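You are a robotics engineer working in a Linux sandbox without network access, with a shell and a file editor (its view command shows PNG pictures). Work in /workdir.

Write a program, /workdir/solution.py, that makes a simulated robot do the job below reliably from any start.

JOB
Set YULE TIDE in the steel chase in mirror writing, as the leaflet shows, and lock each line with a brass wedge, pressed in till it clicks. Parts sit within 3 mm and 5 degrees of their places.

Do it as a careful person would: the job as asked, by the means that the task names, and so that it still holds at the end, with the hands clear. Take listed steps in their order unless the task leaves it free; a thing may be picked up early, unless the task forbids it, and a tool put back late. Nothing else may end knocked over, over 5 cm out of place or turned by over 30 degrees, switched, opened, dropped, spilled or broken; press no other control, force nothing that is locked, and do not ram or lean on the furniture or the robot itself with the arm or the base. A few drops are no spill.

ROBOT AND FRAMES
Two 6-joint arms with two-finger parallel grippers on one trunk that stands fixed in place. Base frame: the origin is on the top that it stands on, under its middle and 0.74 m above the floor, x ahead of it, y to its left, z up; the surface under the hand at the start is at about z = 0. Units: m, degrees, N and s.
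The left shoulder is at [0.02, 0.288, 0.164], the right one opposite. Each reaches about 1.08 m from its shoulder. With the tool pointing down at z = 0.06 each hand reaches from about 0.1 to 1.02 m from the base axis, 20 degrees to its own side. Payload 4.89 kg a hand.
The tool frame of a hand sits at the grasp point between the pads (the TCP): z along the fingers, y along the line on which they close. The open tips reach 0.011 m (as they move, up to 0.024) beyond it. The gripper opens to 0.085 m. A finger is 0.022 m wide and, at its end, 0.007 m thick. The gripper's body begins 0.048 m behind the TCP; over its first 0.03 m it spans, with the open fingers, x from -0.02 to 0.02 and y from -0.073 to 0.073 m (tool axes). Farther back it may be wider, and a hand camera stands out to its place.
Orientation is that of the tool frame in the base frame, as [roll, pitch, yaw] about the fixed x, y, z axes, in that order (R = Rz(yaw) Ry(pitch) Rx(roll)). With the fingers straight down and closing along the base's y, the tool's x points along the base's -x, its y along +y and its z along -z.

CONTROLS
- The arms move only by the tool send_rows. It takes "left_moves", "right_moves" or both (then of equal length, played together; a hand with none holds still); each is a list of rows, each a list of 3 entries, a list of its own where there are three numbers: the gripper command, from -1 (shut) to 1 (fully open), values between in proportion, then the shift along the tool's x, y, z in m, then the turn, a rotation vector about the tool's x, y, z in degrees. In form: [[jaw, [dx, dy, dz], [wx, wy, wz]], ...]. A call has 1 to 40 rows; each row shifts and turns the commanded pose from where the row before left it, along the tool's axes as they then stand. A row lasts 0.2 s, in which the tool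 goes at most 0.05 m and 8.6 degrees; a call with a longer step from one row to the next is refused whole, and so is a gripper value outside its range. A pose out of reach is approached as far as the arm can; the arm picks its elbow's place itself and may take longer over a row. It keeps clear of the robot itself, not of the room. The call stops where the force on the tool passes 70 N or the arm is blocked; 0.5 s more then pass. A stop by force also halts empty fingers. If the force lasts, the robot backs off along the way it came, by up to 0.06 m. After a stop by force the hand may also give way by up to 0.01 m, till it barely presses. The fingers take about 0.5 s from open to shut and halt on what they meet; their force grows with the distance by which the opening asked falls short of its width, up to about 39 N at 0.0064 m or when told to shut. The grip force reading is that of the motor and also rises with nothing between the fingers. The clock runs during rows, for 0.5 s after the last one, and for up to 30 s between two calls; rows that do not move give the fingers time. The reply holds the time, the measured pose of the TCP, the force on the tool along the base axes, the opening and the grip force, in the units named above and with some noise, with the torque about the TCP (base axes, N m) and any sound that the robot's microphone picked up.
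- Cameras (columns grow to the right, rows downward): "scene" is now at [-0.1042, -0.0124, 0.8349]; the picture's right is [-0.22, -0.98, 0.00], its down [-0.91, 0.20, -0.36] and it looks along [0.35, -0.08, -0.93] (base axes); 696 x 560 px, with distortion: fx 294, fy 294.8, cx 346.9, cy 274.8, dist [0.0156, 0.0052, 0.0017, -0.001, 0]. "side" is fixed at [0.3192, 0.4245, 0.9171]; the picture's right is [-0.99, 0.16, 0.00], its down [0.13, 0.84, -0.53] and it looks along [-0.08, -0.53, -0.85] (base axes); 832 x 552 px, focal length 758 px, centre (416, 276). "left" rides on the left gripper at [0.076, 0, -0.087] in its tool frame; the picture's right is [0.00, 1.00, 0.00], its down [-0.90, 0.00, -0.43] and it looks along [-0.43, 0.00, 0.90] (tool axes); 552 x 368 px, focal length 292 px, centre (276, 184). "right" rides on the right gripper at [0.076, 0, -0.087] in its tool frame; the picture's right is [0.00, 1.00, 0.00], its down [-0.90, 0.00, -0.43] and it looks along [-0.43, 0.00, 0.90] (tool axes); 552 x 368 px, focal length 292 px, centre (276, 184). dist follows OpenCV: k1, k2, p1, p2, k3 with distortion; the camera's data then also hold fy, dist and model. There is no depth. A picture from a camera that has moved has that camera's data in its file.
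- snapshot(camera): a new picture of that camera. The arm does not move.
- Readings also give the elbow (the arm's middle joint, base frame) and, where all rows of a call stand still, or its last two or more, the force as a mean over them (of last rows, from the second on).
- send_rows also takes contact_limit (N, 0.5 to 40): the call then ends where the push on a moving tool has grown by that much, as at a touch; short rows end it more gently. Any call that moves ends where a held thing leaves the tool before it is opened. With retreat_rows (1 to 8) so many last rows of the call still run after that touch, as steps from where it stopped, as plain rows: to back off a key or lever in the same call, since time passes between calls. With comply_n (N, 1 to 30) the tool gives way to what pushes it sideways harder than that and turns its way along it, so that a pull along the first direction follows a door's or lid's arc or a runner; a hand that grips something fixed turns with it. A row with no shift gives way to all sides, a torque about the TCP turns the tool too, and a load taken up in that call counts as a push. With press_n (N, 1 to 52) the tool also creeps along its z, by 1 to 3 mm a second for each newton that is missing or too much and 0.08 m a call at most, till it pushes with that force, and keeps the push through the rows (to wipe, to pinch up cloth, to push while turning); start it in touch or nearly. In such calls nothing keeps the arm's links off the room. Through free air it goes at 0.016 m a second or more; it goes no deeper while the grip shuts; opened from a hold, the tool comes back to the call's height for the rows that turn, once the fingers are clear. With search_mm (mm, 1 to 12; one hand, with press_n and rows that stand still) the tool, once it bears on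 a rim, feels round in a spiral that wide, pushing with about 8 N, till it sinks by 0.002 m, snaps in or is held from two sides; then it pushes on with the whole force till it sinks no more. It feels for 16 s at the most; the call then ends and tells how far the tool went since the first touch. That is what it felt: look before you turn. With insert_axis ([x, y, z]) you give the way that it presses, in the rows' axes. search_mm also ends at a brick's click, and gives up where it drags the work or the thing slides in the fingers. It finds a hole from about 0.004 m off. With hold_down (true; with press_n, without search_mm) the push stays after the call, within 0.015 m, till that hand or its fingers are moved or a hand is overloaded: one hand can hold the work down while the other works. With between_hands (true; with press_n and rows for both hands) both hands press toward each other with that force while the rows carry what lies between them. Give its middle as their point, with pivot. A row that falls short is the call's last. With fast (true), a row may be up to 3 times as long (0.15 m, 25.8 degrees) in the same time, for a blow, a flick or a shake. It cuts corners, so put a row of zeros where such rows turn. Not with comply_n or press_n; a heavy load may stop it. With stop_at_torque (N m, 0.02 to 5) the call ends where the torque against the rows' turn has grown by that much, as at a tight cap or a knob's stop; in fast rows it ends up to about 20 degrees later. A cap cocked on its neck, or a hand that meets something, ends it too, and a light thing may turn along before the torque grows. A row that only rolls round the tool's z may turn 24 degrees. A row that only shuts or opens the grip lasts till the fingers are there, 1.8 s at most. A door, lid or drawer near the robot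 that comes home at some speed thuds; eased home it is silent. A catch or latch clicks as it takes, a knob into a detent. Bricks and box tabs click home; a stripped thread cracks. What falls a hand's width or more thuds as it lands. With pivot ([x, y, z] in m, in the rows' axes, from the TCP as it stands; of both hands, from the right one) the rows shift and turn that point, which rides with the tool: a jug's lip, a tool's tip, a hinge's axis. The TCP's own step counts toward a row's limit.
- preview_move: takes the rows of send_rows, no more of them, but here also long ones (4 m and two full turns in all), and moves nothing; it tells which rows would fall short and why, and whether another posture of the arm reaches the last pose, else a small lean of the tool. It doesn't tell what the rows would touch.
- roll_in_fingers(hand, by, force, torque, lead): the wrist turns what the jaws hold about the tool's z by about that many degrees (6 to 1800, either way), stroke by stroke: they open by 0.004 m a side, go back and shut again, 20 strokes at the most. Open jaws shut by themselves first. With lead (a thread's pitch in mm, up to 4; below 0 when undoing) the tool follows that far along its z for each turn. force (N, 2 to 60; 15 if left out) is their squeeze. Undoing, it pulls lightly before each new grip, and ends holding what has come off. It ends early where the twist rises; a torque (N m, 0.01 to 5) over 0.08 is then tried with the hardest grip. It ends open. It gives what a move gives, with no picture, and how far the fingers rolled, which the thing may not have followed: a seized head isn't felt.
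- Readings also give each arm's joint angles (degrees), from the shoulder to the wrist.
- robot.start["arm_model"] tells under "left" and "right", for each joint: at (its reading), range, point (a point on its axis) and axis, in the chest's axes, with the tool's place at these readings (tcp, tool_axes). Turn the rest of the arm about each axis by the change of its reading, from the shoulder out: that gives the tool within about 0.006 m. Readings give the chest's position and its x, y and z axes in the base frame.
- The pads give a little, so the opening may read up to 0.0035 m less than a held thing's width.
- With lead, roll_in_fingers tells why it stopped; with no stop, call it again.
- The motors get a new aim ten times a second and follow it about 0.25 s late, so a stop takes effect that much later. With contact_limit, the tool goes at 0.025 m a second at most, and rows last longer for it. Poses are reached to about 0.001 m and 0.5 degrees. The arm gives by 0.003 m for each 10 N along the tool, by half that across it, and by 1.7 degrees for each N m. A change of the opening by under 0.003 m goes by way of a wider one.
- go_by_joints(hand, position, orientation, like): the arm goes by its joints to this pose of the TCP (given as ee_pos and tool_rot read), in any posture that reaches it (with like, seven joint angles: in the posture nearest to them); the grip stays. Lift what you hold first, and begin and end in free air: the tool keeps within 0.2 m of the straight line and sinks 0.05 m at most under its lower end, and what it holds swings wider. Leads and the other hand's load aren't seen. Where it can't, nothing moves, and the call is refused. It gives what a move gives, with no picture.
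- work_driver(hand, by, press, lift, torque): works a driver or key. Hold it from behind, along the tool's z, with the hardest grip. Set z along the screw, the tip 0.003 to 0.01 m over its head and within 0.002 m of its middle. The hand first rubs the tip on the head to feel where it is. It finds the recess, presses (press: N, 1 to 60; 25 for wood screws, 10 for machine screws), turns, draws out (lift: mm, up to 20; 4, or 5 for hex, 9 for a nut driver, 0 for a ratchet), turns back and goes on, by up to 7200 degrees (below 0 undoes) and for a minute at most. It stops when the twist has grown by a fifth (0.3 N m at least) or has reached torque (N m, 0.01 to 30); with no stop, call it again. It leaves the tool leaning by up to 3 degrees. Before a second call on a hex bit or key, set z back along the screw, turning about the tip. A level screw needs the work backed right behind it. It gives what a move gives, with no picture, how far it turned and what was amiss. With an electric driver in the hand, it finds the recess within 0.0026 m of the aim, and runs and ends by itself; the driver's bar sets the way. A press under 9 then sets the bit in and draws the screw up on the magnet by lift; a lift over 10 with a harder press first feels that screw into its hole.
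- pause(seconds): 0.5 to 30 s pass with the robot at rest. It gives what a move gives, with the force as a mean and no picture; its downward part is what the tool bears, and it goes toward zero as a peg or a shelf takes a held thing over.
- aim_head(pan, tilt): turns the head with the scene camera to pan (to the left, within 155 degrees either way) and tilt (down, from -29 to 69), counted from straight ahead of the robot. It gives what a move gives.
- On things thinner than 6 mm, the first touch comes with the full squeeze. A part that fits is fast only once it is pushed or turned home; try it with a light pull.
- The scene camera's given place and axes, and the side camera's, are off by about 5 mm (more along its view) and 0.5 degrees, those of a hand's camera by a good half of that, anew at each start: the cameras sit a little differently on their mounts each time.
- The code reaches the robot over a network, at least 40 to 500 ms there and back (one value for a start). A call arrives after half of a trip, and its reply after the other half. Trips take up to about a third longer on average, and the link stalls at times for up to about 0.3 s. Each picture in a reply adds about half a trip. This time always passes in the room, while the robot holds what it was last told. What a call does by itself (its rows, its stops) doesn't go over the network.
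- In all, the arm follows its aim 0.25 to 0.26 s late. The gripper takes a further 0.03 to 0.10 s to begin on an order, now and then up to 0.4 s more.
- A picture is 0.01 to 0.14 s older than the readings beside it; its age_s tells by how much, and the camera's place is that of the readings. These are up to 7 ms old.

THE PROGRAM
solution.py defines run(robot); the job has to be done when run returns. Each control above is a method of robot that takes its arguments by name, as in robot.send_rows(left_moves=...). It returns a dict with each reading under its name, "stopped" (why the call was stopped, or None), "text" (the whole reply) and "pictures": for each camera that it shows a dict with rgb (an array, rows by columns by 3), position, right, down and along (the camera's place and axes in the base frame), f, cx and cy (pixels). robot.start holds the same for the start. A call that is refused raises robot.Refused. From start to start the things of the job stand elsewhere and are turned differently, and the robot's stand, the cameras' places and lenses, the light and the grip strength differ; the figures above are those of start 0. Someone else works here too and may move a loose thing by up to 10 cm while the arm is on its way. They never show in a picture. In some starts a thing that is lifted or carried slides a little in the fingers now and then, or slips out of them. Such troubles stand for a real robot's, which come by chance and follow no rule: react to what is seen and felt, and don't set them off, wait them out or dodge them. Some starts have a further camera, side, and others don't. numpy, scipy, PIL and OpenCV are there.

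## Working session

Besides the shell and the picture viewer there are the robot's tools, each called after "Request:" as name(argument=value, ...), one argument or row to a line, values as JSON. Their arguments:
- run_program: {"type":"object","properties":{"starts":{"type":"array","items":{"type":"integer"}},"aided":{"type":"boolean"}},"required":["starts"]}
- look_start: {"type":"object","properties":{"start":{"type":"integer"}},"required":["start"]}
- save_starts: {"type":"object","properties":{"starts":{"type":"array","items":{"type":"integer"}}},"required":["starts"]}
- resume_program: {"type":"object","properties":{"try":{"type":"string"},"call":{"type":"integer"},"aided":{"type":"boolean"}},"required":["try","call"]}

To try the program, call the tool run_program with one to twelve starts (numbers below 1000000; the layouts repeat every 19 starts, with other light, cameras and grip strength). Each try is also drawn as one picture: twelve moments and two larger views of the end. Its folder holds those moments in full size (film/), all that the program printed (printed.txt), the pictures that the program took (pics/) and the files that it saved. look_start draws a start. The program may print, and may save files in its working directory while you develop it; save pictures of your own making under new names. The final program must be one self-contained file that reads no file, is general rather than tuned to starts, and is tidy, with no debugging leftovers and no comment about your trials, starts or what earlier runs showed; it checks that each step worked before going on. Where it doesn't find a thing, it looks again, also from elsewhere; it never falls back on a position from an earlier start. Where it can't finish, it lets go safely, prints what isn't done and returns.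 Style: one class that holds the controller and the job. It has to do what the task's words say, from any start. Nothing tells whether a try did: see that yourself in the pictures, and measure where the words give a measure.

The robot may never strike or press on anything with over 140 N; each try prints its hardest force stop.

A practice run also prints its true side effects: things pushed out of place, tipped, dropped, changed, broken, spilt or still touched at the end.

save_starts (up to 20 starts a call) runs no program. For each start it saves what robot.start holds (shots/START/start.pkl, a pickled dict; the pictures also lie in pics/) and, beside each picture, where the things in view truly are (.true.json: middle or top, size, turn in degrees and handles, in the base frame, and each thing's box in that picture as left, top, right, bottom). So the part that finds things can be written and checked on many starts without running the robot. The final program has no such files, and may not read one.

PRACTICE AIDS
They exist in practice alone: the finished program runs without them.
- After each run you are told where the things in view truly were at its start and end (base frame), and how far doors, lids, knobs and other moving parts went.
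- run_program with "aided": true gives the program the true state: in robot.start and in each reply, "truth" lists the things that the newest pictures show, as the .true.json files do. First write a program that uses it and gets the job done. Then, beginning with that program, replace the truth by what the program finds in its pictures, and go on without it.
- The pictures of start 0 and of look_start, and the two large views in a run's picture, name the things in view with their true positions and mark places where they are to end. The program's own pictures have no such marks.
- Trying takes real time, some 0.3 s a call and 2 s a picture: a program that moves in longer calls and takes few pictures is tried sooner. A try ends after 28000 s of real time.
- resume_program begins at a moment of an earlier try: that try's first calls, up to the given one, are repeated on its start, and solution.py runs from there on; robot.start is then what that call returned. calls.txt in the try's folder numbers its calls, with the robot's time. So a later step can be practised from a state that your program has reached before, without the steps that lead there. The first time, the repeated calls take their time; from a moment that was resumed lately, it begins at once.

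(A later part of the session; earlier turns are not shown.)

```bash
cd /workdir/dev; sed -n 1,520p sol.py
```

```text
"""Sets YULE TIDE in the chase in mirror writing and locks each line with a brass wedge."""

import re
from itertools import islice, product
from types import SimpleNamespace

import cv2
import numpy as np
from numpy.linalg import inv, norm
from scipy.optimize import least_squares
from scipy.spatial.transform import Rotation


# ---------------------------------------------------------------- geometry

X, Y, Z = np.eye(3)


def unit(v):
    return v / np.maximum(norm(v, axis=-1, keepdims=True), 1e-12)


def dot(a, b):
    return (a * b).sum(-1)


def grid(*axes):
    """All combinations of the values, one a row."""
    return np.stack(np.meshgrid(*axes, indexing="ij"), -1).reshape(-1, len(axes))


def shift(offset):
    """The 4 x 4 pose (or stack of poses) that moves by offset."""
    offset = np.asarray(offset, float)
    pose = np.tile(np.eye(4), offset.shape[:-1] + (1, 1))
    pose[..., :3, 3] = offset
    return pose


def turn(axis, degrees=1.0):
    """The pose (or stack of poses) that turns by the rotation vector axis * degrees."""
    vector = np.asarray(axis, float) * np.asarray(degrees, float)[..., None]
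    pose = shift(np.zeros(vector.shape))
    matrices = Rotation.from_rotvec(vector.reshape(-1, 3), degrees=True).as_matrix()
    pose[..., :3, :3] = matrices.reshape(vector.shape + (3,))
    return pose


def frame(x, y, z, origin=(0, 0, 0)):
    pose = shift(origin)
    pose[:3, :3] = Rotation.from_matrix(np.column_stack([x, y, z])).as_matrix()
    return pose


def swing(a, b):
    """The shortest rotation vector, in degrees, that takes direction a to direction b."""
    axis = np.cross(a, b)
    return unit(axis) * np.degrees(np.arctan2(norm(axis), a @ b))


def rotation_of(pose):
    return Rotation.from_matrix(pose[..., :3, :3]).as_rotvec(degrees=True)


def tilt_of(pose):
    """The angle between the pose's z axis and straight up."""
    return np.degrees(np.arccos(np.clip(pose[..., 2, 2], -1, 1)))


def difference(a, b):
    """How far two poses are apart, in m and in degrees."""
    return norm(a[..., :3, 3] - b[..., :3, 3], axis=-1), norm(rotation_of(inv(a) @ b), axis=-1)


def place(pose, points):
    """Points (n, 3) given in the pose or poses, in the frame that those are given in."""
    return points @ np.swapaxes(pose[..., :3, :3], -1, -2) + pose[..., None, :3, 3]


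def place_balls(pose, balls):
    """Likewise for balls (x, y, z, radius)."""
    middles = place(pose, balls[:, :3])
    return np.concatenate([middles, 0 * middles[..., :1] + balls[:, 3:]], -1)


def pointing_down(yaw, pitch=0.0):
    """A tool whose camera faces along yaw; a negative pitch makes the camera look steeper."""
    return turn(Z, yaw) @ turn(Y, 180.0 - np.asarray(pitch, float))


def glide(start, goal, step=0.03, long_way=False):
    """Poses along the straight line from start to goal, no more than a row apart."""
    lean = swing(start[:3, 2], goal[:3, 2])
    roll = rotation_of(inv(turn(lean) @ start) @ goal)[2]
    if long_way:
        roll -= np.copysign(360, roll)
    line = goal[:3, 3] - start[:3, 3]
    rows = max(norm(line) / step, np.hypot(norm(lean), roll) / 7, 1)
    share = np.linspace(0, 1, int(np.ceil(rows)) + 1)[1:]
    poses = turn(lean, share) @ start @ turn(Z, roll * share)
    poses[:, :3, 3] = start[:3, 3] + share[:, None] * line
    return poses


def box_distance(points, pose, half):
    """Signed distance of points from the box of this half size about pose."""
    out = np.abs((points - pose[:3, 3]) @ pose[:3, :3]) - half
    return norm(np.maximum(out, 0), axis=-1) + np.minimum(out.max(-1), 0)


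def rod_balls(rods, count=6):
    """Balls (..., n, 4) that fill rods (a, b, radius)."""
    middles = [np.linspace(*np.broadcast_arrays(a, b), count, axis=-2) for a, b, _ in rods]
    return np.concatenate([np.concatenate([m, 0 * m[..., :1] + rod[2]], -1)
                           for m, rod in zip(middles, rods)], -2)


def rod_gap(balls, rods):
    """The least gap between balls (..., n, 4) and rods."""
    gaps = []
    for a, b, radius in rods:
        along, offset = np.subtract(b, a)[..., None, :], balls[..., :3] - np.array(a)[..., None, :]
        share = np.clip(dot(offset, along) / dot(along, along), 0, 1)
        gaps.append(norm(offset - share[..., None] * along, axis=-1) - balls[..., 3] - radius)
    return np.min(gaps, axis=(0, -1))


# ---------------------------------------------------------------- the robot's own shape

SIDE = {"left": 1, "right": -1}
OTHER = {"left": "right", "right": "left"}
OPEN = 0.085
RIGHT_BASE = np.array([0.06, -0.42, 0.164])
CAMERA = frame((0, 1, 0), (-0.903, 0, -0.43), (-0.43, 0, 0.903), (0.076, 0, -0.087))
HEAD_POLE = [((0, 0, 0), (0, 0, 0.06), 0.05), ((-0.08, 0, 0.08), (0.045, 0, 0.08), 0.022),
             ((0, 0, 0.08), (-0.12, 0, 0.85), 0.015)]


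def tip_reach(opening):
    """How far the fingertips stand out beyond the TCP."""
    return np.sqrt(0.0575 ** 2 - (0.037 - (OPEN - opening) / 2) ** 2) - 0.033


def finger_balls(opening):
    """Balls (x, y, z, radius) in the tool frame that fill the finger on the +y side."""
    pad = grid([-0.007, 0, 0.007], [0.004], -np.arange(0.004, 0.035, 0.006), [0.004])
    corners = grid([-0.011, 0, 0.011], [0, 0.0075], [0], [0])
    back = grid([-0.007, 0.007], [0.009], [-0.027, -0.037], [0.007])
    joints = np.vstack([grid([-0.012, 0, 0.012], [0.006], [-0.047], [0.008]),
                        grid([-0.005, 0.005], [0.022], [-0.05], [0.01])])
    return np.vstack([pad, corners, back, joints]) + [0, opening / 2, tip_reach(opening), 0]


def hand_balls(opening):
    """Balls in the tool frame that fill the fingers, the gripper's body and its camera."""
    links = np.vstack([grid([-0.007, 0.007], [0.01, 0.03], [-0.06], [0.013]),
                       grid([0], [0.047 + opening / 8], [-0.055, -0.07, -0.088], [0.015]),
                       grid([-0.02, 0.02], [0.02], [-0.1], [0.02])])
    half = np.vstack([finger_balls(opening), links])
    middle = [(0, 0, -0.13, 0.042), (0, 0, -0.17, 0.042), (0, 0, -0.21, 0.045),
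              (0.055, 0, -0.11, 0.02), (0.085, 0, -0.105, 0.026)]
    return np.vstack([half, half * [1, -1, 1, 1], middle])


def arm_shape(hand, tools):
    """The arm's links as rods (a, b, radius) at these tool poses, the last joint's angle,
    and how well the arm's usual posture reaches them (below 0: it doesn't)."""
    mirror = np.array([1, -SIDE[hand], 1])
    x, z, tcp = (tools[..., :3, column] * mirror for column in (0, 2, 3))
    base = RIGHT_BASE + 0 * tcp
    wrist = tcp - 0.242 * z
    to_wrist = wrist - base
    radius = np.hypot(to_wrist[..., 0], to_wrist[..., 1])
    pan = np.arctan2(to_wrist[..., 1], to_wrist[..., 0]) - np.arcsin(np.minimum(0.134 / radius, 1))
    ahead = np.stack([np.cos(pan), np.sin(pan), 0 * pan], -1)
    across = np.cross(Z, ahead)
    neck = unit(np.cross(z, across))
    end = to_wrist - 0.1 * neck - 0.134 * across
    bend = (dot(end, end) - 0.425 ** 2 - 0.392 ** 2) / (2 * 0.425 * 0.392)
    angle = np.arccos(np.clip(bend, -1, 1))
    lift = (np.arctan2(dot(end, ahead), end[..., 2])
            - np.arctan2(0.392 * np.sin(angle), 0.425 + 0.392 * np.cos(angle)))[..., None]
    elbow = base + 0.425 * (np.sin(lift) * ahead + np.cos(lift) * Z)
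    roll = np.degrees(np.arctan2(dot(np.cross(neck, -x), z), -dot(x, neck)))
    rods = {"base": (base * [1, 1, 0], base, 0.065),
            "shoulder": (base, base + 0.158 * across, 0.06),
            "upper arm": (base + 0.138 * across, elbow + 0.138 * across, 0.05),
            "elbow": (elbow + 0.138 * across, elbow, 0.058),
            "forearm": (elbow, base + end, 0.04),
            "wrist": (base + end - 0.015 * across, wrist - 0.1 * neck, 0.042),
            "neck": (wrist - 0.1 * neck, wrist, 0.042),
            "hand": (wrist - 0.02 * z, tcp, 0.045)}
    slack = np.min([radius - 0.16, bend + 0.925, (0.93 - bend) / 5, (168 - np.abs(roll)) / 500,
                    (0.9 - np.abs(dot(z, across))) / 5], axis=0)
    return {name: (a * mirror, b * mirror, r) for name, (a, b, r) in rods.items()}, roll, slack


def robot_balls(tools, openings, eye):
    """Balls that fill all of the robot that the camera of one hand may see."""
    balls = [rod_balls(HEAD_POLE, 30)]
    for hand, tool in tools.items():
        *rods, _ = arm_shape(hand, tool)[0].values()
        balls += [rod_balls(rods, 12),
                  place_balls(tool, hand_balls(openings[hand])[:-5 if hand == eye else None])]
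    return np.vstack(balls)


# ---------------------------------------------------------------- the shapes of the things

MAT_TOP, CHASE_FLOOR, CHASE_TOP, TYPE_TOP = 0.009, 0.012, 0.022, 0.035
WEDGE = "wedge"
# Each line as it is set, from the chase's right end to its left: the middle of its pocket
# (toward the red triangle), half the pocket's length and the parts.
LINES = [(0.034, 0.0657, ("Y", "U", "L", "E", WEDGE)),
         (-0.034, 0.0607, ("T", "I", "D", "E", WEDGE))]
# Each block's width, then the outline of its mirrored letter and of any hole in it, in mm.
LETTERS = {
    "Y": (32, "12.6 17 5 17 -2.2 3 -9.8 17 -12.6 17 -3.6 -2 -3.6 -17 3.6 -17 3.6 -2"),
    "U": (31, "12.5 17 5 17 5 -6.5 2.4 -10.8 -1.6 -12.8 -5.6 -12 -9.6 -7.5 -9.8 17 -12.5 17 "
              "-12.5 -6.5 -8.5 -14 -2.5 -17 3 -17 8.5 -14 12.5 -6.5"),
    "L": (24, "8.7 17 1.3 17 1.3 -14.2 -8.7 -14.2 -8.7 -17 8.7 -17"),
    "E": (27, "10.2 17 -10.2 17 -10.2 14.2 2.8 14.2 2.8 6.9 -6.2 6.9 -6.2 4.1 2.8 4.1 "
              "2.8 -14.2 -10.2 -14.2 -10.2 -17 10.2 -17"),
    "T": (30, "11.7 17 -11.7 17 -11.7 14.2 -3.7 14.2 -3.7 -17 3.7 -17 3.7 14.2 11.7 14.2"),
    "I": (14, "3.7 17 -3.7 17 -3.7 -17 3.7 -17"),
    "D": (34, "14 17 3.5 17 -6.5 13.5 -11.5 9 -14 3.3 -14 -3.3 -11.5 -9 -6.5 -13.5 3.5 -17 14 -17",
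          "6.5 14.2 6.5 -14.2 0 -13.3 -7 -9.5 -11.2 -2.5 -11.2 2.5 -7 9.5 0 13.3"),
    "V": (35, "14.2 17 6.8 17 -2.2 -7 -11.6 17 -14.2 17 -2 -17 3.9 -17"),
    "F": (26, "9.5 17 -9.5 17 -9.5 14.2 2.1 14.2 2.1 6.9 -6.2 6.9 -6.2 4.1 2.1 4.1 2.1 -17 9.5 -17"),
    "P": (28, "11 17 -0.2 17 -5.2 15.3 -9.2 12.4 -11.2 7.7 -9.2 1.7 3.6 -4.9 3.6 -17 11 -17",
          "3.6 14.2 3.6 -0.5 0 0.3 -6.4 3.4 -8.4 7.6 -6.8 10.7 -2.4 13.5"),
}


def rectangle(left, right, low, high):
    return np.array([(left, low), (right, low), (right, high), (left, high)], float)


def prism(outline, bottom, top, weights, spacing=3.5, pose=np.eye(4)):
    """Samples along the edges of an upright prism (mm, its outline running anticlockwise).
    Each row holds a point, the stretch of edge that it stands for, the normals of the faces to
    the left and right of that, and the weights of the evidence that counts there."""
    corners = np.column_stack([outline, 0 * outline[:, 0]])
    sides = np.roll(corners, -1, 0) - corners
    walls = unit(np.cross(sides, Z))
    edges = []
    for corner, side, wall, before in zip(corners, sides, walls, np.roll(walls, 1, 0)):
        edges += [(corner + top * Z, side, Z, wall), (corner + bottom * Z, side, wall, -Z)]
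        if top - bottom > 5:
            edges.append((corner + bottom * Z, (top - bottom) * Z, before, wall))
    rows = []
    for start, side, left, right in edges:
        count = int(np.ceil(norm(side) / spacing))
        for share in (np.arange(count) + 0.5) / count:
            vectors = np.array([(start + share * side) / 1000, side / count / 1000, left, right])
            rows.append(np.r_[(vectors @ pose[:3, :3].T).ravel(), weights])
    return np.array(rows, np.float32)


def make_shapes():
    """Each thing's half size, its body's top, the colour that marks it and its edges, about its
    middle (the chase: about the table under it). x runs along a line of type, y up the letters."""
    plain, marked, both = (1, 0.5, 0), (0, 0, 1), (0.6, 0.5, 0.6)   # outline, crease, colour
    shapes = {}
    for letter, (width, *outlines) in LETTERS.items():
        edges = [prism(rectangle(-width / 2, width / 2, -21, 21), -11.5, 8.5, plain, 6)]
        edges += [prism(np.array(outline.split(), float).reshape(-1, 2), 8.5, 11.5, marked, 6)
                  for outline in outlines]
        shapes[letter] = SimpleNamespace(half=np.array([width / 2000, 0.021, 0.0115]), top=0.0085,
                                         colour="ink", edges=np.vstack(edges))
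    profile = np.array([(5, -9.5), (8, -2.5), (8, 9.3), (-8, 9.3), (-8, -2.5), (-5, -9.5)])
    shapes[WEDGE] = SimpleNamespace(half=np.array([0.008, 0.0208, 0.0095]), top=0.0095, colour="brass",
                                    edges=prism(profile, -20.65, 20.65, both, 5, turn(X, 90)))
    top, floor = CHASE_TOP * 1000, CHASE_FLOOR * 1000
    edges = [prism(rectangle(-88, 88, -72, 72), MAT_TOP * 1000, top, plain, 12),
             prism(np.array([(-14, 58), (14, 58), (0, 70)]), top, top, marked, 6)]
    bars = [(-88, 88, -12.7, 12.7), (-88, 88, 55.3, 72), (-88, 88, -72, -55.3)]
    for middle, half, _ in LINES:
        end, near, far = 1000 * np.array([half, middle - 0.0213, middle + 0.0213])
        edges.append(prism(rectangle(-end, end, near, far)[::-1], floor, top, plain, 8))
        bars += [(-88, -end, near, far), (end, 88, near, far)]
    for shape in shapes.values():
        shape.boxes = [(np.eye(4), shape.half)]
    boxes = [(shift([a + b, c + d, 0]), np.array([b - a, d - c, CHASE_TOP])) for a, b, c, d in np.divide(bars, 2000)]
    shapes["chase"] = SimpleNamespace(half=np.array([0.088, 0.072, CHASE_TOP]), colour="red", edges=np.vstack(edges),
                                      boxes=boxes + [(np.eye(4), np.array([0.088, 0.072, CHASE_FLOOR]))])
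    return shapes


def make_slots(middle, half, names):
    """Where the parts of a line belong in the chase."""
    slots, right = [], half
    for name in names:
        width, _, height = SHAPES[name].half
        x = width - half if name == WEDGE else right - width
        slots.append(SimpleNamespace(name=name, pose=shift([x, middle, CHASE_FLOOR + height]), filled=False))
        right -= 2 * width
    return slots


def make_part(name, pose):
    """A part that is known to be what its name says."""
    return SimpleNamespace(name=name, pose=pose, quality=1, odds={name: 1})


def boxes_of(things):
    """The boxes (pose, half size) that fill these things."""
    return [(thing.pose @ pose, half) for thing in things for pose, half in SHAPES[thing.name].boxes]


def distance_from(things, points):
    return np.min([box_distance(points, *box) for box in boxes_of(things)] + [1 + 0 * points[..., 0]], axis=0)


def likenesses(name):
    """The turns that leave the thing looking the same."""
    return turn(Z, [0, 180] if name in ("I", WEDGE) else [0])


def corners_of(name):
    """The corners of the box about a thing, and the middles of its edges and faces."""
    return grid(*[[-1, 0, 1]] * 3) * SHAPES[name].half


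def depth_below(name, pose):
    """How far the thing reaches below its middle."""
    return np.abs(pose[..., 2, :3]) @ SHAPES[name].half


SHAPES = make_shapes()
UPRIGHT = [np.eye(4)]
FALLEN = [turn(Y, 90), turn(Y, -90), turn(Y, 180), turn(X, 90), turn(X, -90)]


# ---------------------------------------------------------------- pictures

MAT_COLOUR = np.array([65, 100, 83], np.float32)
LYING_FLAT = (0.004, 0.004, 0, 0, 0, 8)
LYING_ANYHOW = (0.004, 0.004, 0.003, 8, 8, 8)
WIDE_SEARCH = (6, 5, 4, 3, 2, 2, 1.5, 1.5, 1.5)
FIRM = 0.62   # the quality from which a fit is trusted


def blur(image, sigma):
    return cv2.GaussianBlur(image, (0, 0), sigma)


def ramp(values, low, high):
    return np.clip((values - low) / (high - low), 0, 1)


def white_balance(rgb):
    """Gains that give the green mat its usual colour, or None if too little of it shows."""
    pixels, gains = blur(rgb, 2)[::3, ::3].reshape(-1, 3), np.ones(3, np.float32)
    for _ in range(3):
        red, green, blue = (pixels * gains).T
        mat = pixels[(green > 1.15 * red) & (green > 1.03 * blue) & (green > 40)]
        if len(mat) < 1500:
            return None
        gains = MAT_COLOUR / np.median(mat, 0).astype(np.float32)
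    return gains


def project(view, points):
    """Pixels and depths of points."""
    local = place(inv(view.camera), points) @ view.lens.T
    return local[:, :2] / np.maximum(local[:, 2:], 1e-3), local[:, 2]


def make_view(picture, hand, mount, gains, balls):
    """A picture with its camera, and with what the balls hide marked as blind."""
    view = SimpleNamespace(
        rgb=picture["rgb"], hand=hand, gains=gains, clear=np.ones(picture["rgb"].shape[:2], np.uint8),
        camera=frame(picture["right"], picture["down"], picture["along"], picture["position"]) @ mount,
        lens=np.array([[picture["f"], 0, picture["cx"] - 0.5],
                       [0, picture["f"], picture["cy"] - 0.5], [0, 0, 1]]))
    pixels, depths = project(view, balls[:, :3])
    for pixel, depth, ball in zip(pixels, depths, balls):
        if depth > 1.2 * ball[3] + 0.01 and np.abs(pixel).max() < 2000:
            slant = norm(ball[:3] - view.camera[:3, 3]) / depth
            size = picture["f"] * ball[3] / depth * min(slant, 1.3)
            cv2.circle(view.clear, tuple(int(p) for p in pixel), int(size) + 5, 0, -1)
    return view


def colours(rgb, gains):
    """How much each pixel looks like the things that are looked for, and the picture with the
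    mat's ruling taken out."""
    rgb = rgb.astype(np.float32)
    glare = ramp(np.minimum(rgb[..., 0], rgb[..., 1]), 244, 252)
    rgb = rgb * gains
    unruled = cv2.morphologyEx(rgb, cv2.MORPH_OPEN, np.ones((7, 7)))
    on_mat = (ramp(unruled[..., 1] / (unruled[..., 0] + 1), 1.06, 1.2)
              * ramp(unruled[..., 1] / (unruled[..., 2] + 1), 0.98, 1.05)
              * ramp(rgb[..., 1] / (rgb[..., 0] + 1), 0.98, 1.08))
    rgb = rgb + on_mat[..., None] * (0.8 * MAT_COLOUR - rgb)
    red, green, blue = np.moveaxis(rgb + 8, -1, 0)
    pink, yellow = np.log(red / green), np.log(green / blue)
    return SimpleNamespace(
        picture=np.dstack([np.log(green + 15), 1.5 * pink, 1.5 * yellow]), vivid=np.hypot(pink, yellow),
        ink=(blue - red) / 80, red=ramp(red / green, 1.2, 1.8),
        brass=np.maximum(np.clip(yellow, 0.25, 0.9), 0.9 * glare), mat=on_mat,
        ground=(on_mat > 0.3) | ((blur(yellow, 1) > 0.17) & (red < 1.5 * green)))


def slopes(image):
    return cv2.Scharr(image, -1, 1, 0) / 32, cv2.Scharr(image, -1, 0, 1) / 32


def depths_of(things, patch):
    """How far ahead the nearest of these things is at each pixel of the patch (1 m: none is)."""
    size = len(patch.clear)
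    rays = np.float32((grid(range(size), range(size), [0])[:, [1, 0, 2]] - size / 2 + 0.01) / patch.focal)
    rays[:, 2] = 1
    depths = np.ones(size * size, np.float32)
    for pose, half in boxes_of(things):
        eye = np.float32(inv(pose) @ patch.camera)
        near_and_far = np.float32([-half - 0.001, half + 0.001] - eye[:3, 3])[..., None] / (eye[:3, :3] @ rays.T + 1e-9)
        enter, leave = near_and_far.min(0).max(0), near_and_far.max(0).min(0)
        depths = np.where((0 < enter) & (enter < leave), np.minimum(depths, enter), depths)
    return depths.reshape(size, size)


def patches(views, centre, radius, known=(), pitch=0.0007, most=None):
    """Squares of the best views, all of one scale and looking straight at centre. They tell what
    the known things hide, and where the edges of known parts may mislead a search."""
    size, found = 2 * int(radius / pitch), []
    known = [thing for thing in known if thing.quality > FIRM and distance_from([thing], centre) < radius + 0.05]
    for view in views:
        ray = centre - view.camera[:3, 3]
        camera = turn(swing(view.camera[:3, 2], ray)) @ view.camera
        camera[:3, 3] = view.camera[:3, 3]
        focal = norm(ray) / pitch
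        lens = np.array([[focal, 0, size / 2], [0, focal, size / 2], [0, 0, 1]])
        warp = lens @ camera[:3, :3].T @ view.camera[:3, :3] @ inv(view.lens)
        clear = cv2.warpPerspective(view.clear, warp, (size, size), flags=cv2.INTER_NEAREST)
        share = clear[size // 4:-size // 4, size // 4:-size // 4].mean()
        if ray @ view.camera[:3, 2] > 0 and share > 0.2:
            found.append(SimpleNamespace(
                view=view, camera=camera, focal=focal, pitch=pitch, warp=warp, maps={},
                clear=clear.astype(np.float32), worth=(share * camera[2, 2]) ** 2 / focal))
    found = sorted(found, key=lambda patch: -patch.worth)[:most]
    for patch in found:
        rgb = cv2.warpPerspective(patch.view.rgb, patch.warp, (size, size), flags=cv2.INTER_CUBIC,
                                  borderMode=cv2.BORDER_REPLICATE)
        patch.colours = colours(rgb, patch.view.gains)
        patch.depths = patch.clear * depths_of(known, patch)
        patch.misleading = depths_of([thing for thing in known if thing.name != "chase"], patch) < 1
    return found


def edge_maps(patch, colour, spread=0):
    """Per pixel: the way across any edge (its angle doubled), and the way in which the colour
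    grows; both are about 1 long on a clear edge."""
    if (colour, spread) not in patch.maps:
        gx, gy = slopes(blur(patch.colours.picture, 0.8))
        energy = (gx ** 2 + gy ** 2).sum(-1)
        scale = np.sqrt(energy * (2 * blur(energy, 3) + 0.012 ** 2)) + 0.004 ** 2
        cx, cy = slopes(blur(getattr(patch.colours, colour), 0.8))
        contrast = np.sqrt(2 * blur(cx ** 2 + cy ** 2, 3) + 0.04 ** 2)
        maps = np.dstack([(gx ** 2 - gy ** 2).sum(-1) / scale, 2 * (gx * gy).sum(-1) / scale,
                          cx / contrast, cy / contrast]).astype(np.float32) * patch.clear[..., None]
        if spread:
            maps[patch.misleading] *= 0.4
        patch.maps[colour, spread] = blur(maps, spread) if spread else maps
    return patch.maps[colour, spread]


def outlines(name, poses, patch):
    """The edge samples that the patch would show of the thing at each pose: whose they are,
    their pixels and normals there, what counts as evidence, and how they move with the pose."""
    shape = SHAPES[name]
    points, stretches, lefts, rights, weights = np.split(shape.edges, 5, axis=1)
    local = (inv(patch.camera) @ poses).astype(np.float32)
    eye = inv(local)[:, :3, 3]
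    left, right = (np.float32(eye @ faces.T > dot(points, faces)) for faces in (lefts, rights))
    plain = np.where(left == right, left * weights[:, 1], weights[:, 0])
    signed = (left - right) * weights[:, 2] * ((unit(eye)[:, 2:] > 0.3) | (shape.colour != "ink"))
    owner, sample = np.nonzero(plain + np.abs(signed))
    plain, signed = plain[owner, sample], signed[owner, sample]
    arms, along = ((v @ local[:, :3, :3].swapaxes(1, 2))[owner, sample] for v in (points, stretches))
    spots = arms + local[owner, :3, 3]
    rays = spots[:, :2] / spots[:, 2:]
    dx, dy = (along[:, :2] - rays * along[:, 2:]).T
    length = np.hypot(dx, dy) + 1e-9
    nx, ny = dy / length, -dx / length
    pixels = (rays * patch.focal + len(patch.clear) / 2).astype(np.float32)
    normals = np.column_stack([nx, ny])
    pull = np.column_stack([normals, -dot(normals, rays)]) * patch.focal / spots[:, 2:]
    in_sight = spots[:, 2] < cv2.remap(patch.depths, pixels[None], None, cv2.INTER_NEAREST)[0]
    worth = plain + np.abs(signed)
    signs = np.column_stack([plain * (nx * nx - ny * ny), plain * 2 * nx * ny, signed * nx, signed * ny])
    return SimpleNamespace(
        owner=owner, pixels=pixels, normals=normals, signs=(signs / worth[:, None]).astype(np.float32),
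        length=length * worth * in_sight, pull=pull @ patch.camera[:3, :3].T, arms=arms @ patch.camera[:3, :3].T)


def response(edges, maps, offsets):
    """How well the maps bear out each edge sample, at each of these offsets in pixels."""
    u, v = (edges.pixels[:, i, None] + offsets[..., i].astype(np.float32) for i in (0, 1))
    values = cv2.remap(maps, u, v, cv2.INTER_LINEAR)
    return sum(values[..., i] * edges.signs[:, i, None] for i in range(4))


def scan(name, poses, shifts, seen, most):
    """The likeliest of these poses, each moved by the best of the shifts."""
    merits = np.zeros((len(poses), len(shifts)))
    for patch in seen:
        edges = outlines(name, poses, patch)
        offsets = shifts @ patch.camera[:3, :2] / patch.pitch
        found = response(edges, edge_maps(patch, SHAPES[name].colour, 2.5), offsets)
        merits += ((edges.owner == np.arange(len(poses))[:, None]) * edges.length) @ (found - 0.06)
    best = np.argsort(-merits.max(1))[:most]
    return shift(shifts[merits.argmax(1)[best]]) @ poses[best], merits.max(1)[best]


def nudge(poses, steps):
    """The poses shifted and turned (m, degrees) about their own origins."""
    moved = turn(steps[..., 3:]) @ poses
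    moved[..., :3, 3] = poses[..., :3, 3] + steps[..., :3]
```

```bash
cd /workdir/dev; sed -n 520,840p sol.py
```

```text
    moved[..., :3, 3] = poses[..., :3, 3] + steps[..., :3]
    return moved


def refine(name, starts, seen, doubt, windows=(4, 3, 3, 2, 2, 1.5, 1.5)):
    """Draws the thing's edges onto those in the patches, from each start; gives the best fit.
    doubt tells how far it may shift and turn: six widths, or six such steps as rows."""
    freedom = np.diag(doubt) if np.ndim(doubt) == 1 else doubt
    moves, poses = np.zeros((len(starts), 6)), starts
    for window in windows:
        reach = np.linspace(-2, 2, 2 * int(1.5 * window) + 3) * window
        stiffness, force = np.tile(np.eye(6), (len(starts), 1, 1)), -moves
        found, shown = np.zeros((2, len(starts)))
        for patch in seen:
            edges = outlines(name, poses, patch)
            strength = response(edges, edge_maps(patch, SHAPES[name].colour),
                                reach[:, None] * edges.normals[:, None])
            peaks = np.maximum(strength, 0) ** 3 * np.exp(-0.5 * (reach / window) ** 2)
            miss = peaks @ reach / (peaks.sum(1) + 1e-6)
            levers = np.hstack([edges.pull, np.radians(np.cross(edges.arms, edges.pull))]) @ freedom.T
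            owned = (edges.owner == np.arange(len(starts))[:, None]) * edges.length
            weighted = (owned * np.sqrt(peaks.max(1)) / (0.002 * window ** 2))[:, None] * levers.T
            stiffness, force = stiffness + weighted @ levers, force + weighted @ miss
            found, shown = found + owned @ strength[:, len(reach) // 2], shown + owned.sum(1)
        moves = moves + np.linalg.solve(stiffness, force[..., None])[..., 0]
        poses = nudge(starts, moves @ freedom)
    best = np.argmax(found - 0.3 * shown)
    return SimpleNamespace(name=name, pose=poses[best], merit=found[best] - 0.3 * shown[best],
                           quality=found[best] / (shown[best] + 0.03), shown=shown[best])


def ground_point(view, pixels, height):
    """Where the rays through pixels pass this height."""
    rays = np.column_stack([pixels, np.ones(len(pixels))]) @ inv(view.lens).T @ view.camera[:3, :3].T
    return view.camera[:3, 3] + rays * (height - view.camera[2, 3]) / rays[:, 2:]


def square(reach, step):
    """Level shifts up to reach either way."""
    steps = np.arange(-round(reach / step), round(reach / step) + 1) * step
    return grid(steps, steps, [0])


def find_chase(views, last_seen):
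    """Tries the place where the chase was last seen, and each small red mark as its triangle."""
    fits, doubt = [], (0.005, 0.005, 0, 0, 0, 3)
    for view in views:
        if last_seen is not None:
            fits.append(refine("chase", last_seen[None], patches([view], last_seen[:3, 3], 0.18, pitch=0.0015), doubt))
        red = colours(view.rgb, view.gains).red * view.clear > 0.5
        _, _, boxes, middles = cv2.connectedComponentsWithStats(red.astype(np.uint8))
        for mark in ground_point(view, middles[(boxes[:, 4] > 25) & (boxes[:, 4] < 600)], CHASE_TOP):
            seen = patches([view], mark, 0.18, pitch=0.0015)
            poses = shift(mark * [1, 1, 0]) @ turn(Z, np.arange(0, 360, 4)) @ shift(-0.062 * Y)
            fits.append(refine("chase", scan("chase", poses, square(0.003, 0.003), seen, 2)[0], seen, doubt))
    return max((fit for fit in fits if fit.quality > 0.65), key=lambda fit: fit.merit, default=None)


def calibrate(views, chase):
    """The chase's pose and each camera's true place on its mount, from views of the chase."""
    corners = grid([-0.07, 0.07], [-0.06, 0.06], [CHASE_TOP])
    sightings = []
    for view in views:
        seen = patches([view], chase[:3, 3], 0.13, pitch=0.0009)
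        fit = refine("chase", chase[None], seen, (0.005,) * 3 + (0.5,) * 3, WIDE_SEARCH)
        if fit.quality > 0.7 and fit.shown > 0.9:
            sightings.append((view, project(view, place(fit.pose, corners))[0]))

    def unpack(x):
        mounts = {hand: shift(y[:3] / 1000) @ turn(y[3:]) for hand, y in zip(SIDE, x[3:].reshape(2, 6))}
        return chase @ shift([x[0] / 1000, x[1] / 1000, 0]) @ turn(Z, x[2]), mounts

    def errors(x):
        pose, mounts = unpack(x)
        misses = [project(SimpleNamespace(camera=view.camera @ mounts[view.hand], lens=view.lens),
                          place(pose, corners))[0] - pixels for view, pixels in sightings]
        return np.r_[np.ravel(misses) / 0.3, x[3:] / np.tile([3, 3, 3, 0.3, 0.3, 0.3], 2)]

    return unpack(least_squares(errors, np.zeros(15), loss="soft_l1").x)


# ---------------------------------------------------------------- the room

CELL = 0.003
MAP_X, MAP_Y = np.arange(-0.09, 0.87, CELL), np.arange(-0.78, 0.78, CELL)
MAP_POINTS = grid(MAP_X, MAP_Y, [0]).reshape(len(MAP_X), len(MAP_Y), 3)
LEVELS = np.arange(0.045, 0.275, 0.015, dtype=np.float32)
# Before the room is mapped, the arms stay over the highest level and close to the robot.
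UNKNOWN_ROOM = SimpleNamespace(spans=np.zeros(MAP_POINTS.shape[:2] + LEVELS.shape, np.float32),
                               low=np.array([-1, -0.52]), high=np.array([0.62, 0.52]))


def disc(radius):
    return cv2.getStructuringElement(cv2.MORPH_ELLIPSE, (2 * radius + 1,) * 2)


def closed(mask, radius):
    return cv2.morphologyEx(mask.astype(np.uint8), cv2.MORPH_CLOSE, disc(radius))


def without_specks(mask, least):
    _, labels, boxes, _ = cv2.connectedComponentsWithStats(mask.astype(np.uint8))
    return mask & (boxes[:, 4] > least)[labels]


def on_map(view, image, height):
    """An image of the view as it falls on the map at this height."""
    plane = np.array([[0, CELL, MAP_X[0]], [CELL, 0, MAP_Y[0]], [0, 0, height], [0, 0, 1]])
    warp = view.lens @ inv(view.camera)[:3] @ plane
    ahead = np.add.outer(np.arange(len(MAP_X)) * warp[2, 1], np.arange(len(MAP_Y)) * warp[2, 0])
    return (ahead > 0.03 - warp[2, 2]) * cv2.warpPerspective(
        image.astype(np.float32), warp, ahead.shape[::-1], flags=cv2.INTER_LINEAR | cv2.WARP_INVERSE_MAP)


def slant(view):
    """How far from straight down the view sees each spot of the map, as a tangent."""
    return norm(MAP_POINTS[..., :2] - view.camera[:2, 3], axis=-1) / view.camera[2, 3]


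def expanse(mask, view):
    """The large, unbroken stretches of a mask."""
    return without_specks(cv2.morphologyEx(closed(mask, 1), cv2.MORPH_OPEN, disc(2)) * view.clear > 0, 5000)


def map_room(views, chase):
    """The mat, how far the ground was seen to go before any wall, and how far each spot is from
    what may reach each level. Space is empty if the ground shows through it, or else something
    vivid in one view and something dull in another."""
    no_dull, no_vivid = np.zeros((2,) + LEVELS.shape + MAP_POINTS.shape[:2], bool)
    bare, green = np.zeros((2,) + MAP_POINTS.shape[:2])
    for view in views:
        seen = colours(view.rgb, view.gains)
        ground = expanse(seen.ground, view)
        vivid, dull = (expanse(mask & ~seen.ground, view) for mask in (seen.vivid > 0.26, seen.vivid < 0.18))
        for level, height in enumerate(LEVELS):
            no_dull[level] |= on_map(view, ground | vivid, height) > 0.9
            no_vivid[level] |= on_map(view, ground | dull, height) > 0.9
        bare += (on_map(view, ground, 0) > 0.9) & (slant(view) < 0.7)
        green += on_map(view, (seen.mat - 0.3) * view.clear, MAT_TOP)
    free = no_dull & no_vivid
    free[-1] = True
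    taken = ((bare == 0) | ~free[0]) & (box_distance(MAP_POINTS, chase, SHAPES["chase"].half) > 0.015)
    taken = without_specks(cv2.morphologyEx(taken.astype(np.uint8), cv2.MORPH_OPEN, disc(1)) > 0, 300)
    taken = cv2.morphologyEx(taken.astype(np.uint8), cv2.MORPH_CLOSE, np.ones((15, 15)))
    x, y = MAP_POINTS[..., 0], np.abs(MAP_POINTS[..., 1])
    robot = (np.hypot(x - RIGHT_BASE[0], y + RIGHT_BASE[1]) < 0.16) | (np.hypot(x, y) < 0.1) | (x < 0.07)
    heights = taken * ~robot * LEVELS[1:][free[1:].argmax(0)]
    ground = MAP_POINTS[without_specks(bare > 0, 2000), :2]
    (x, y), size, angle = cv2.minAreaRect(MAP_POINTS[without_specks(green > 0, 2000), :2].astype(np.float32))
    return SimpleNamespace(
        spans=CELL * np.dstack([cv2.distanceTransform(np.uint8(heights < level), cv2.DIST_L2, 5)
                                for level in LEVELS]),
        low=np.minimum(UNKNOWN_ROOM.low, ground.min(0) + 0.04),
        high=np.maximum(UNKNOWN_ROOM.high, ground.max(0) - 0.04),
        mat=SimpleNamespace(pose=shift([x, y, 0]) @ turn(Z, angle), half=np.r_[np.add(size, CELL) / 2, MAT_TOP]))


def room_distance(room, points):
    """Distance of points from the large things on the table."""
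    cells = np.rint((points[..., :2] - MAP_POINTS[0, 0, :2]) / CELL).astype(int)
    cells = np.clip(cells, 0, np.subtract(MAP_POINTS.shape[:2], 1))
    over = np.maximum(points[..., 2:3].astype(np.float32) - LEVELS, 0)
    return np.sqrt((room.spans[cells[..., 0], cells[..., 1]] ** 2 + over ** 2).min(-1))


def wall_distance(room, points):
    return np.minimum(points[..., :2] - room.low, room.high - points[..., :2]).min(-1)


def likely_spots(views, room, chase, type_set):
    """How much each spot of the map looks like a loose part: by corners that stand out from the
    ground, or in the chase by the colour of wood and brass."""
    corners, weight, warm = np.zeros((3,) + MAP_POINTS.shape[:2])
    for view in views:
        seen, height, steep = colours(view.rgb, view.gains), view.camera[2, 3], slant(view) < 1
        near_ground = closed(expanse(seen.ground, view), 9) * view.clear
        gx, gy = slopes(blur(seen.picture, 0.7))
        scale = cv2.erode(near_ground, disc(2)) / ((gx ** 2 + gy ** 2).sum(-1) + 0.03 ** 2)
        width = 0.007 * view.lens[0, 0] / height
        xx, xy, yy = (blur(g.sum(-1) * scale, width) for g in (gx * gx, gx * gy, gy * gy))
        trust = cv2.erode(near_ground, disc(3), borderValue=0) / height ** 2
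        corners += on_map(view, (xx + yy - np.hypot(xx - yy, 2 * xy)) * width * trust, 0.022) * steep
        weight += on_map(view, trust, 0.022) * steep
        warm += on_map(view, (closed(seen.ground & (seen.mat < 0.3), 4) - 0.5) * view.clear, 0.033) * steep
    on_ground = (room.spans[..., 0] > 0) & (box_distance(MAP_POINTS, room.mat.pose, room.mat.half) < 0.22)
    return np.where(box_distance(MAP_POINTS, chase, SHAPES["chase"].half) > 0.002, corners / (weight + 2) * on_ground,
                    3.0 * (warm > 0) * (distance_from(type_set, MAP_POINTS + 0.025 * Z) > 0.004))


def supports(spot, mat, chase, type_set):
    """How a thing may lie at a spot, as (slope, level, doubt): flat on the table, the mat, the
    chase or the type, askew across the edge of any of them, or half in a pocket."""
    found, edges = [], []
    for pose, half, level in ((mat.pose, mat.half, 0.007), (chase, SHAPES["chase"].half, 0.017)):
        edge, *beside = box_distance(spot + 1e-4 * np.array([0 * X, X, Y]), pose, half + Z)
        edges.append(edge)
        if -0.015 < edge < 0.038:
            found.append((turn(unit(np.cross(Z, [*(beside - edge), 0])), 20), level, LYING_ANYHOW))
    from_type = distance_from(type_set, spot * [1, 1, 0] + CHASE_TOP * Z)
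    levels = {0: edges[0] > -0.003, MAT_TOP: edges[0] < 0.012 and edges[1] > -0.003,
              CHASE_TOP: edges[1] < 0.012, CHASE_FLOOR: edges[1] < -0.015, TYPE_TOP: from_type < 0.012}
    found += [(np.eye(4), level, LYING_FLAT) for level, possible in levels.items() if possible]
    for lean, level, possible in ((18, 0.018, edges[1] < -0.005), (30, 0.03, from_type < 0.03)):
        found += [(turn(chase[:3, :3] @ axis, lean), level, LYING_ANYHOW) for axis in (X, -X, Y, -Y) if possible]
    return found


def recognise(spot, seen, supports, names, attitudes):
    """Fits of these things, lying in these attitudes near a spot."""
    trials, fits = [], []
    for name, attitude, (slope, level, doubt) in product(names, attitudes, supports):
        middle = shift([*spot[:2], level + depth_below(name, attitude)])
        poses = middle @ slope @ turn(Z, np.arange(0, 360, 12)) @ attitude
        starts, merits = scan(name, poses, square(0.018, 0.0036), seen[:2], 4)
        if tilt_of(attitude) > 45:
            starts = np.concatenate([starts, nudge(starts[:2], np.r_[0 * Z, 180 * Z])])
        trials.append((merits[0], name, starts, doubt))
    for _, name, starts, doubt in sorted(trials, key=lambda trial: -trial[0])[:10]:
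        fits.append(refine(name, starts, seen, doubt))
        fits[-1].merit *= (1 if doubt is LYING_FLAT else 0.9) * (1 if tilt_of(starts[0]) < 135 else 0.85)
    return fits


def best_of(fits):
    """The best fit, with the odds of each name against its own."""
    fits = sorted(fits, key=lambda fit: fit.merit)
    fits[-1].odds = {fit.name: fit.merit / max(fits[-1].merit, 1e-6) for fit in fits}
    return fits[-1]


def find_parts(views, room, chase, type_set, wanted):
    """The loose blocks and wedges that show in the views; wanted ones may have fallen over."""
    likely, sites, missing = likely_spots(views, room, chase, type_set), [], list(wanted)
    known = type_set + [make_part("chase", chase)]
    while (smooth := blur(likely, 3.5)).max() > 0.7 and len(sites) < 45:
        spot = MAP_POINTS[np.unravel_index(smooth.argmax(), smooth.shape)] + 0.02 * Z
        site = spot, patches(views, spot, 0.055, known, most=4), supports(spot, room.mat, chase, type_set)
        fits = recognise(*site, [*LETTERS, WEDGE], UPRIGHT)
        fit = best_of(fits)
        firm = fit.quality > FIRM and fit.name != WEDGE
        sites.append((None if firm else site, fits))
        likely[norm(MAP_POINTS[..., :2] - spot[:2], axis=-1) < 0.015] = 0
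        if fit.quality > 0.45:
            likely[distance_from([fit], MAP_POINTS + fit.pose[2, 3] * Z) < 0.012] = 0
        if firm:
            known.append(fit)
            if fit.name in missing:
                missing.remove(fit.name)
    found = [best_of(fits + (recognise(*site, sorted(set(missing)), FALLEN) if site else []))
             for site, fits in sites]
    parts = []
    for fit in sorted(found, key=lambda fit: -fit.merit):
        if fit.quality > 0.45 and distance_from(parts + type_set, fit.pose[:3, 3]) > 0.005:
            parts.append(fit)
    return parts


# ---------------------------------------------------------------- grasps

HOVER = 0.07
MOST_LEAN = 62
# How a part may be laid down, each with the number of grasps that it then takes to set it.
RESTS = list(zip((1, 2, 2, 3, 3, 3), UPRIGHT + FALLEN))


def lean_of(tools):
    return 180 - tilt_of(tools)


def gripping_balls(width, opening):
    """Balls that fill the hand as it shuts from opening to width, with room to spare at the back."""
    balls = np.vstack([hand_balls(opening), finger_balls(width), finger_balls(width) * [1, -1, 1, 1]])
    balls[:, 3] += 0.05 * np.maximum(-balls[:, 2], 0)
    return balls


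def backed_off(tools):
    """Poses from which the fingers come down on a part without brushing it."""
    across = tools[..., :3, 1]
    return shift(HOVER * unit(Z - across * across[..., 2:])) @ tools


def setting_grasps(name):
    """The tool poses, in the part's frame, with which it can be set: across its length, clear of
    the chase's rim and of the block to its right."""
    shape = SHAPES[name]
    tcp = [min(0, shape.half[0] - 0.013), 0, shape.top - 0.0075 + tip_reach(2 * shape.half[1])]
    return shift(tcp) @ pointing_down([0, 180])


def shifting_grasps(name, axis):
    """Tool poses, in the part's frame, that shut along this axis of it, and the share of a full
    hold that the pads get there."""
    shape, closing, other = SHAPES[name], np.eye(3)[axis], np.eye(3)[axis - 1]
    pitch, roll, aside, deep = grid(np.arange(0, 360, 10), [0, 180], np.arange(-4, 5) * 0.003,
                                    np.arange(-6, 5) * 0.0015).T
    tips = (frame(np.cross(closing, other), closing, other) @ turn(Y, pitch) @ turn(Z, roll)
            @ shift(np.column_stack([aside, 0 * aside, deep])))
    pad = place(tips, grid(np.arange(-4, 5) * 0.0022, [0], -np.arange(0.0005, 0.024, 0.001)))
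    touching = (np.abs(pad) < shape.half).all(-1) & (pad[..., 2] < shape.top)
    return tips @ shift(-tip_reach(2 * shape.half[axis]) * Z), np.minimum(touching.sum(1) / 100, 1)


def resting_costs(name, grasps, balls):
    """What it costs to lay the part down from each grasp, in the best attitude that this allows."""
    costs = []
    for steps, attitude in RESTS:
        tools = shift(depth_below(name, attitude) * Z) @ attitude @ grasps
        gaps = (tools[:, 2, :3] @ balls[:, :3].T + tools[:, 2, 3:] - balls[:, 3]).min(1)
        possible = (gaps > 0.001) & (lean_of(tools) < MOST_LEAN)
        costs.append(np.where(possible, 10 * steps + (lean_of(tools) / 60) ** 2, np.inf))
    return np.min(costs, 0)


def tightness(gaps, ample):
    """A cost that grows as a gap gets narrower than ample."""
    return np.where(gaps > 0, 2 * np.maximum(1 - gaps / ample, 0), np.inf)


# ---------------------------------------------------------------- the controller and the job
```

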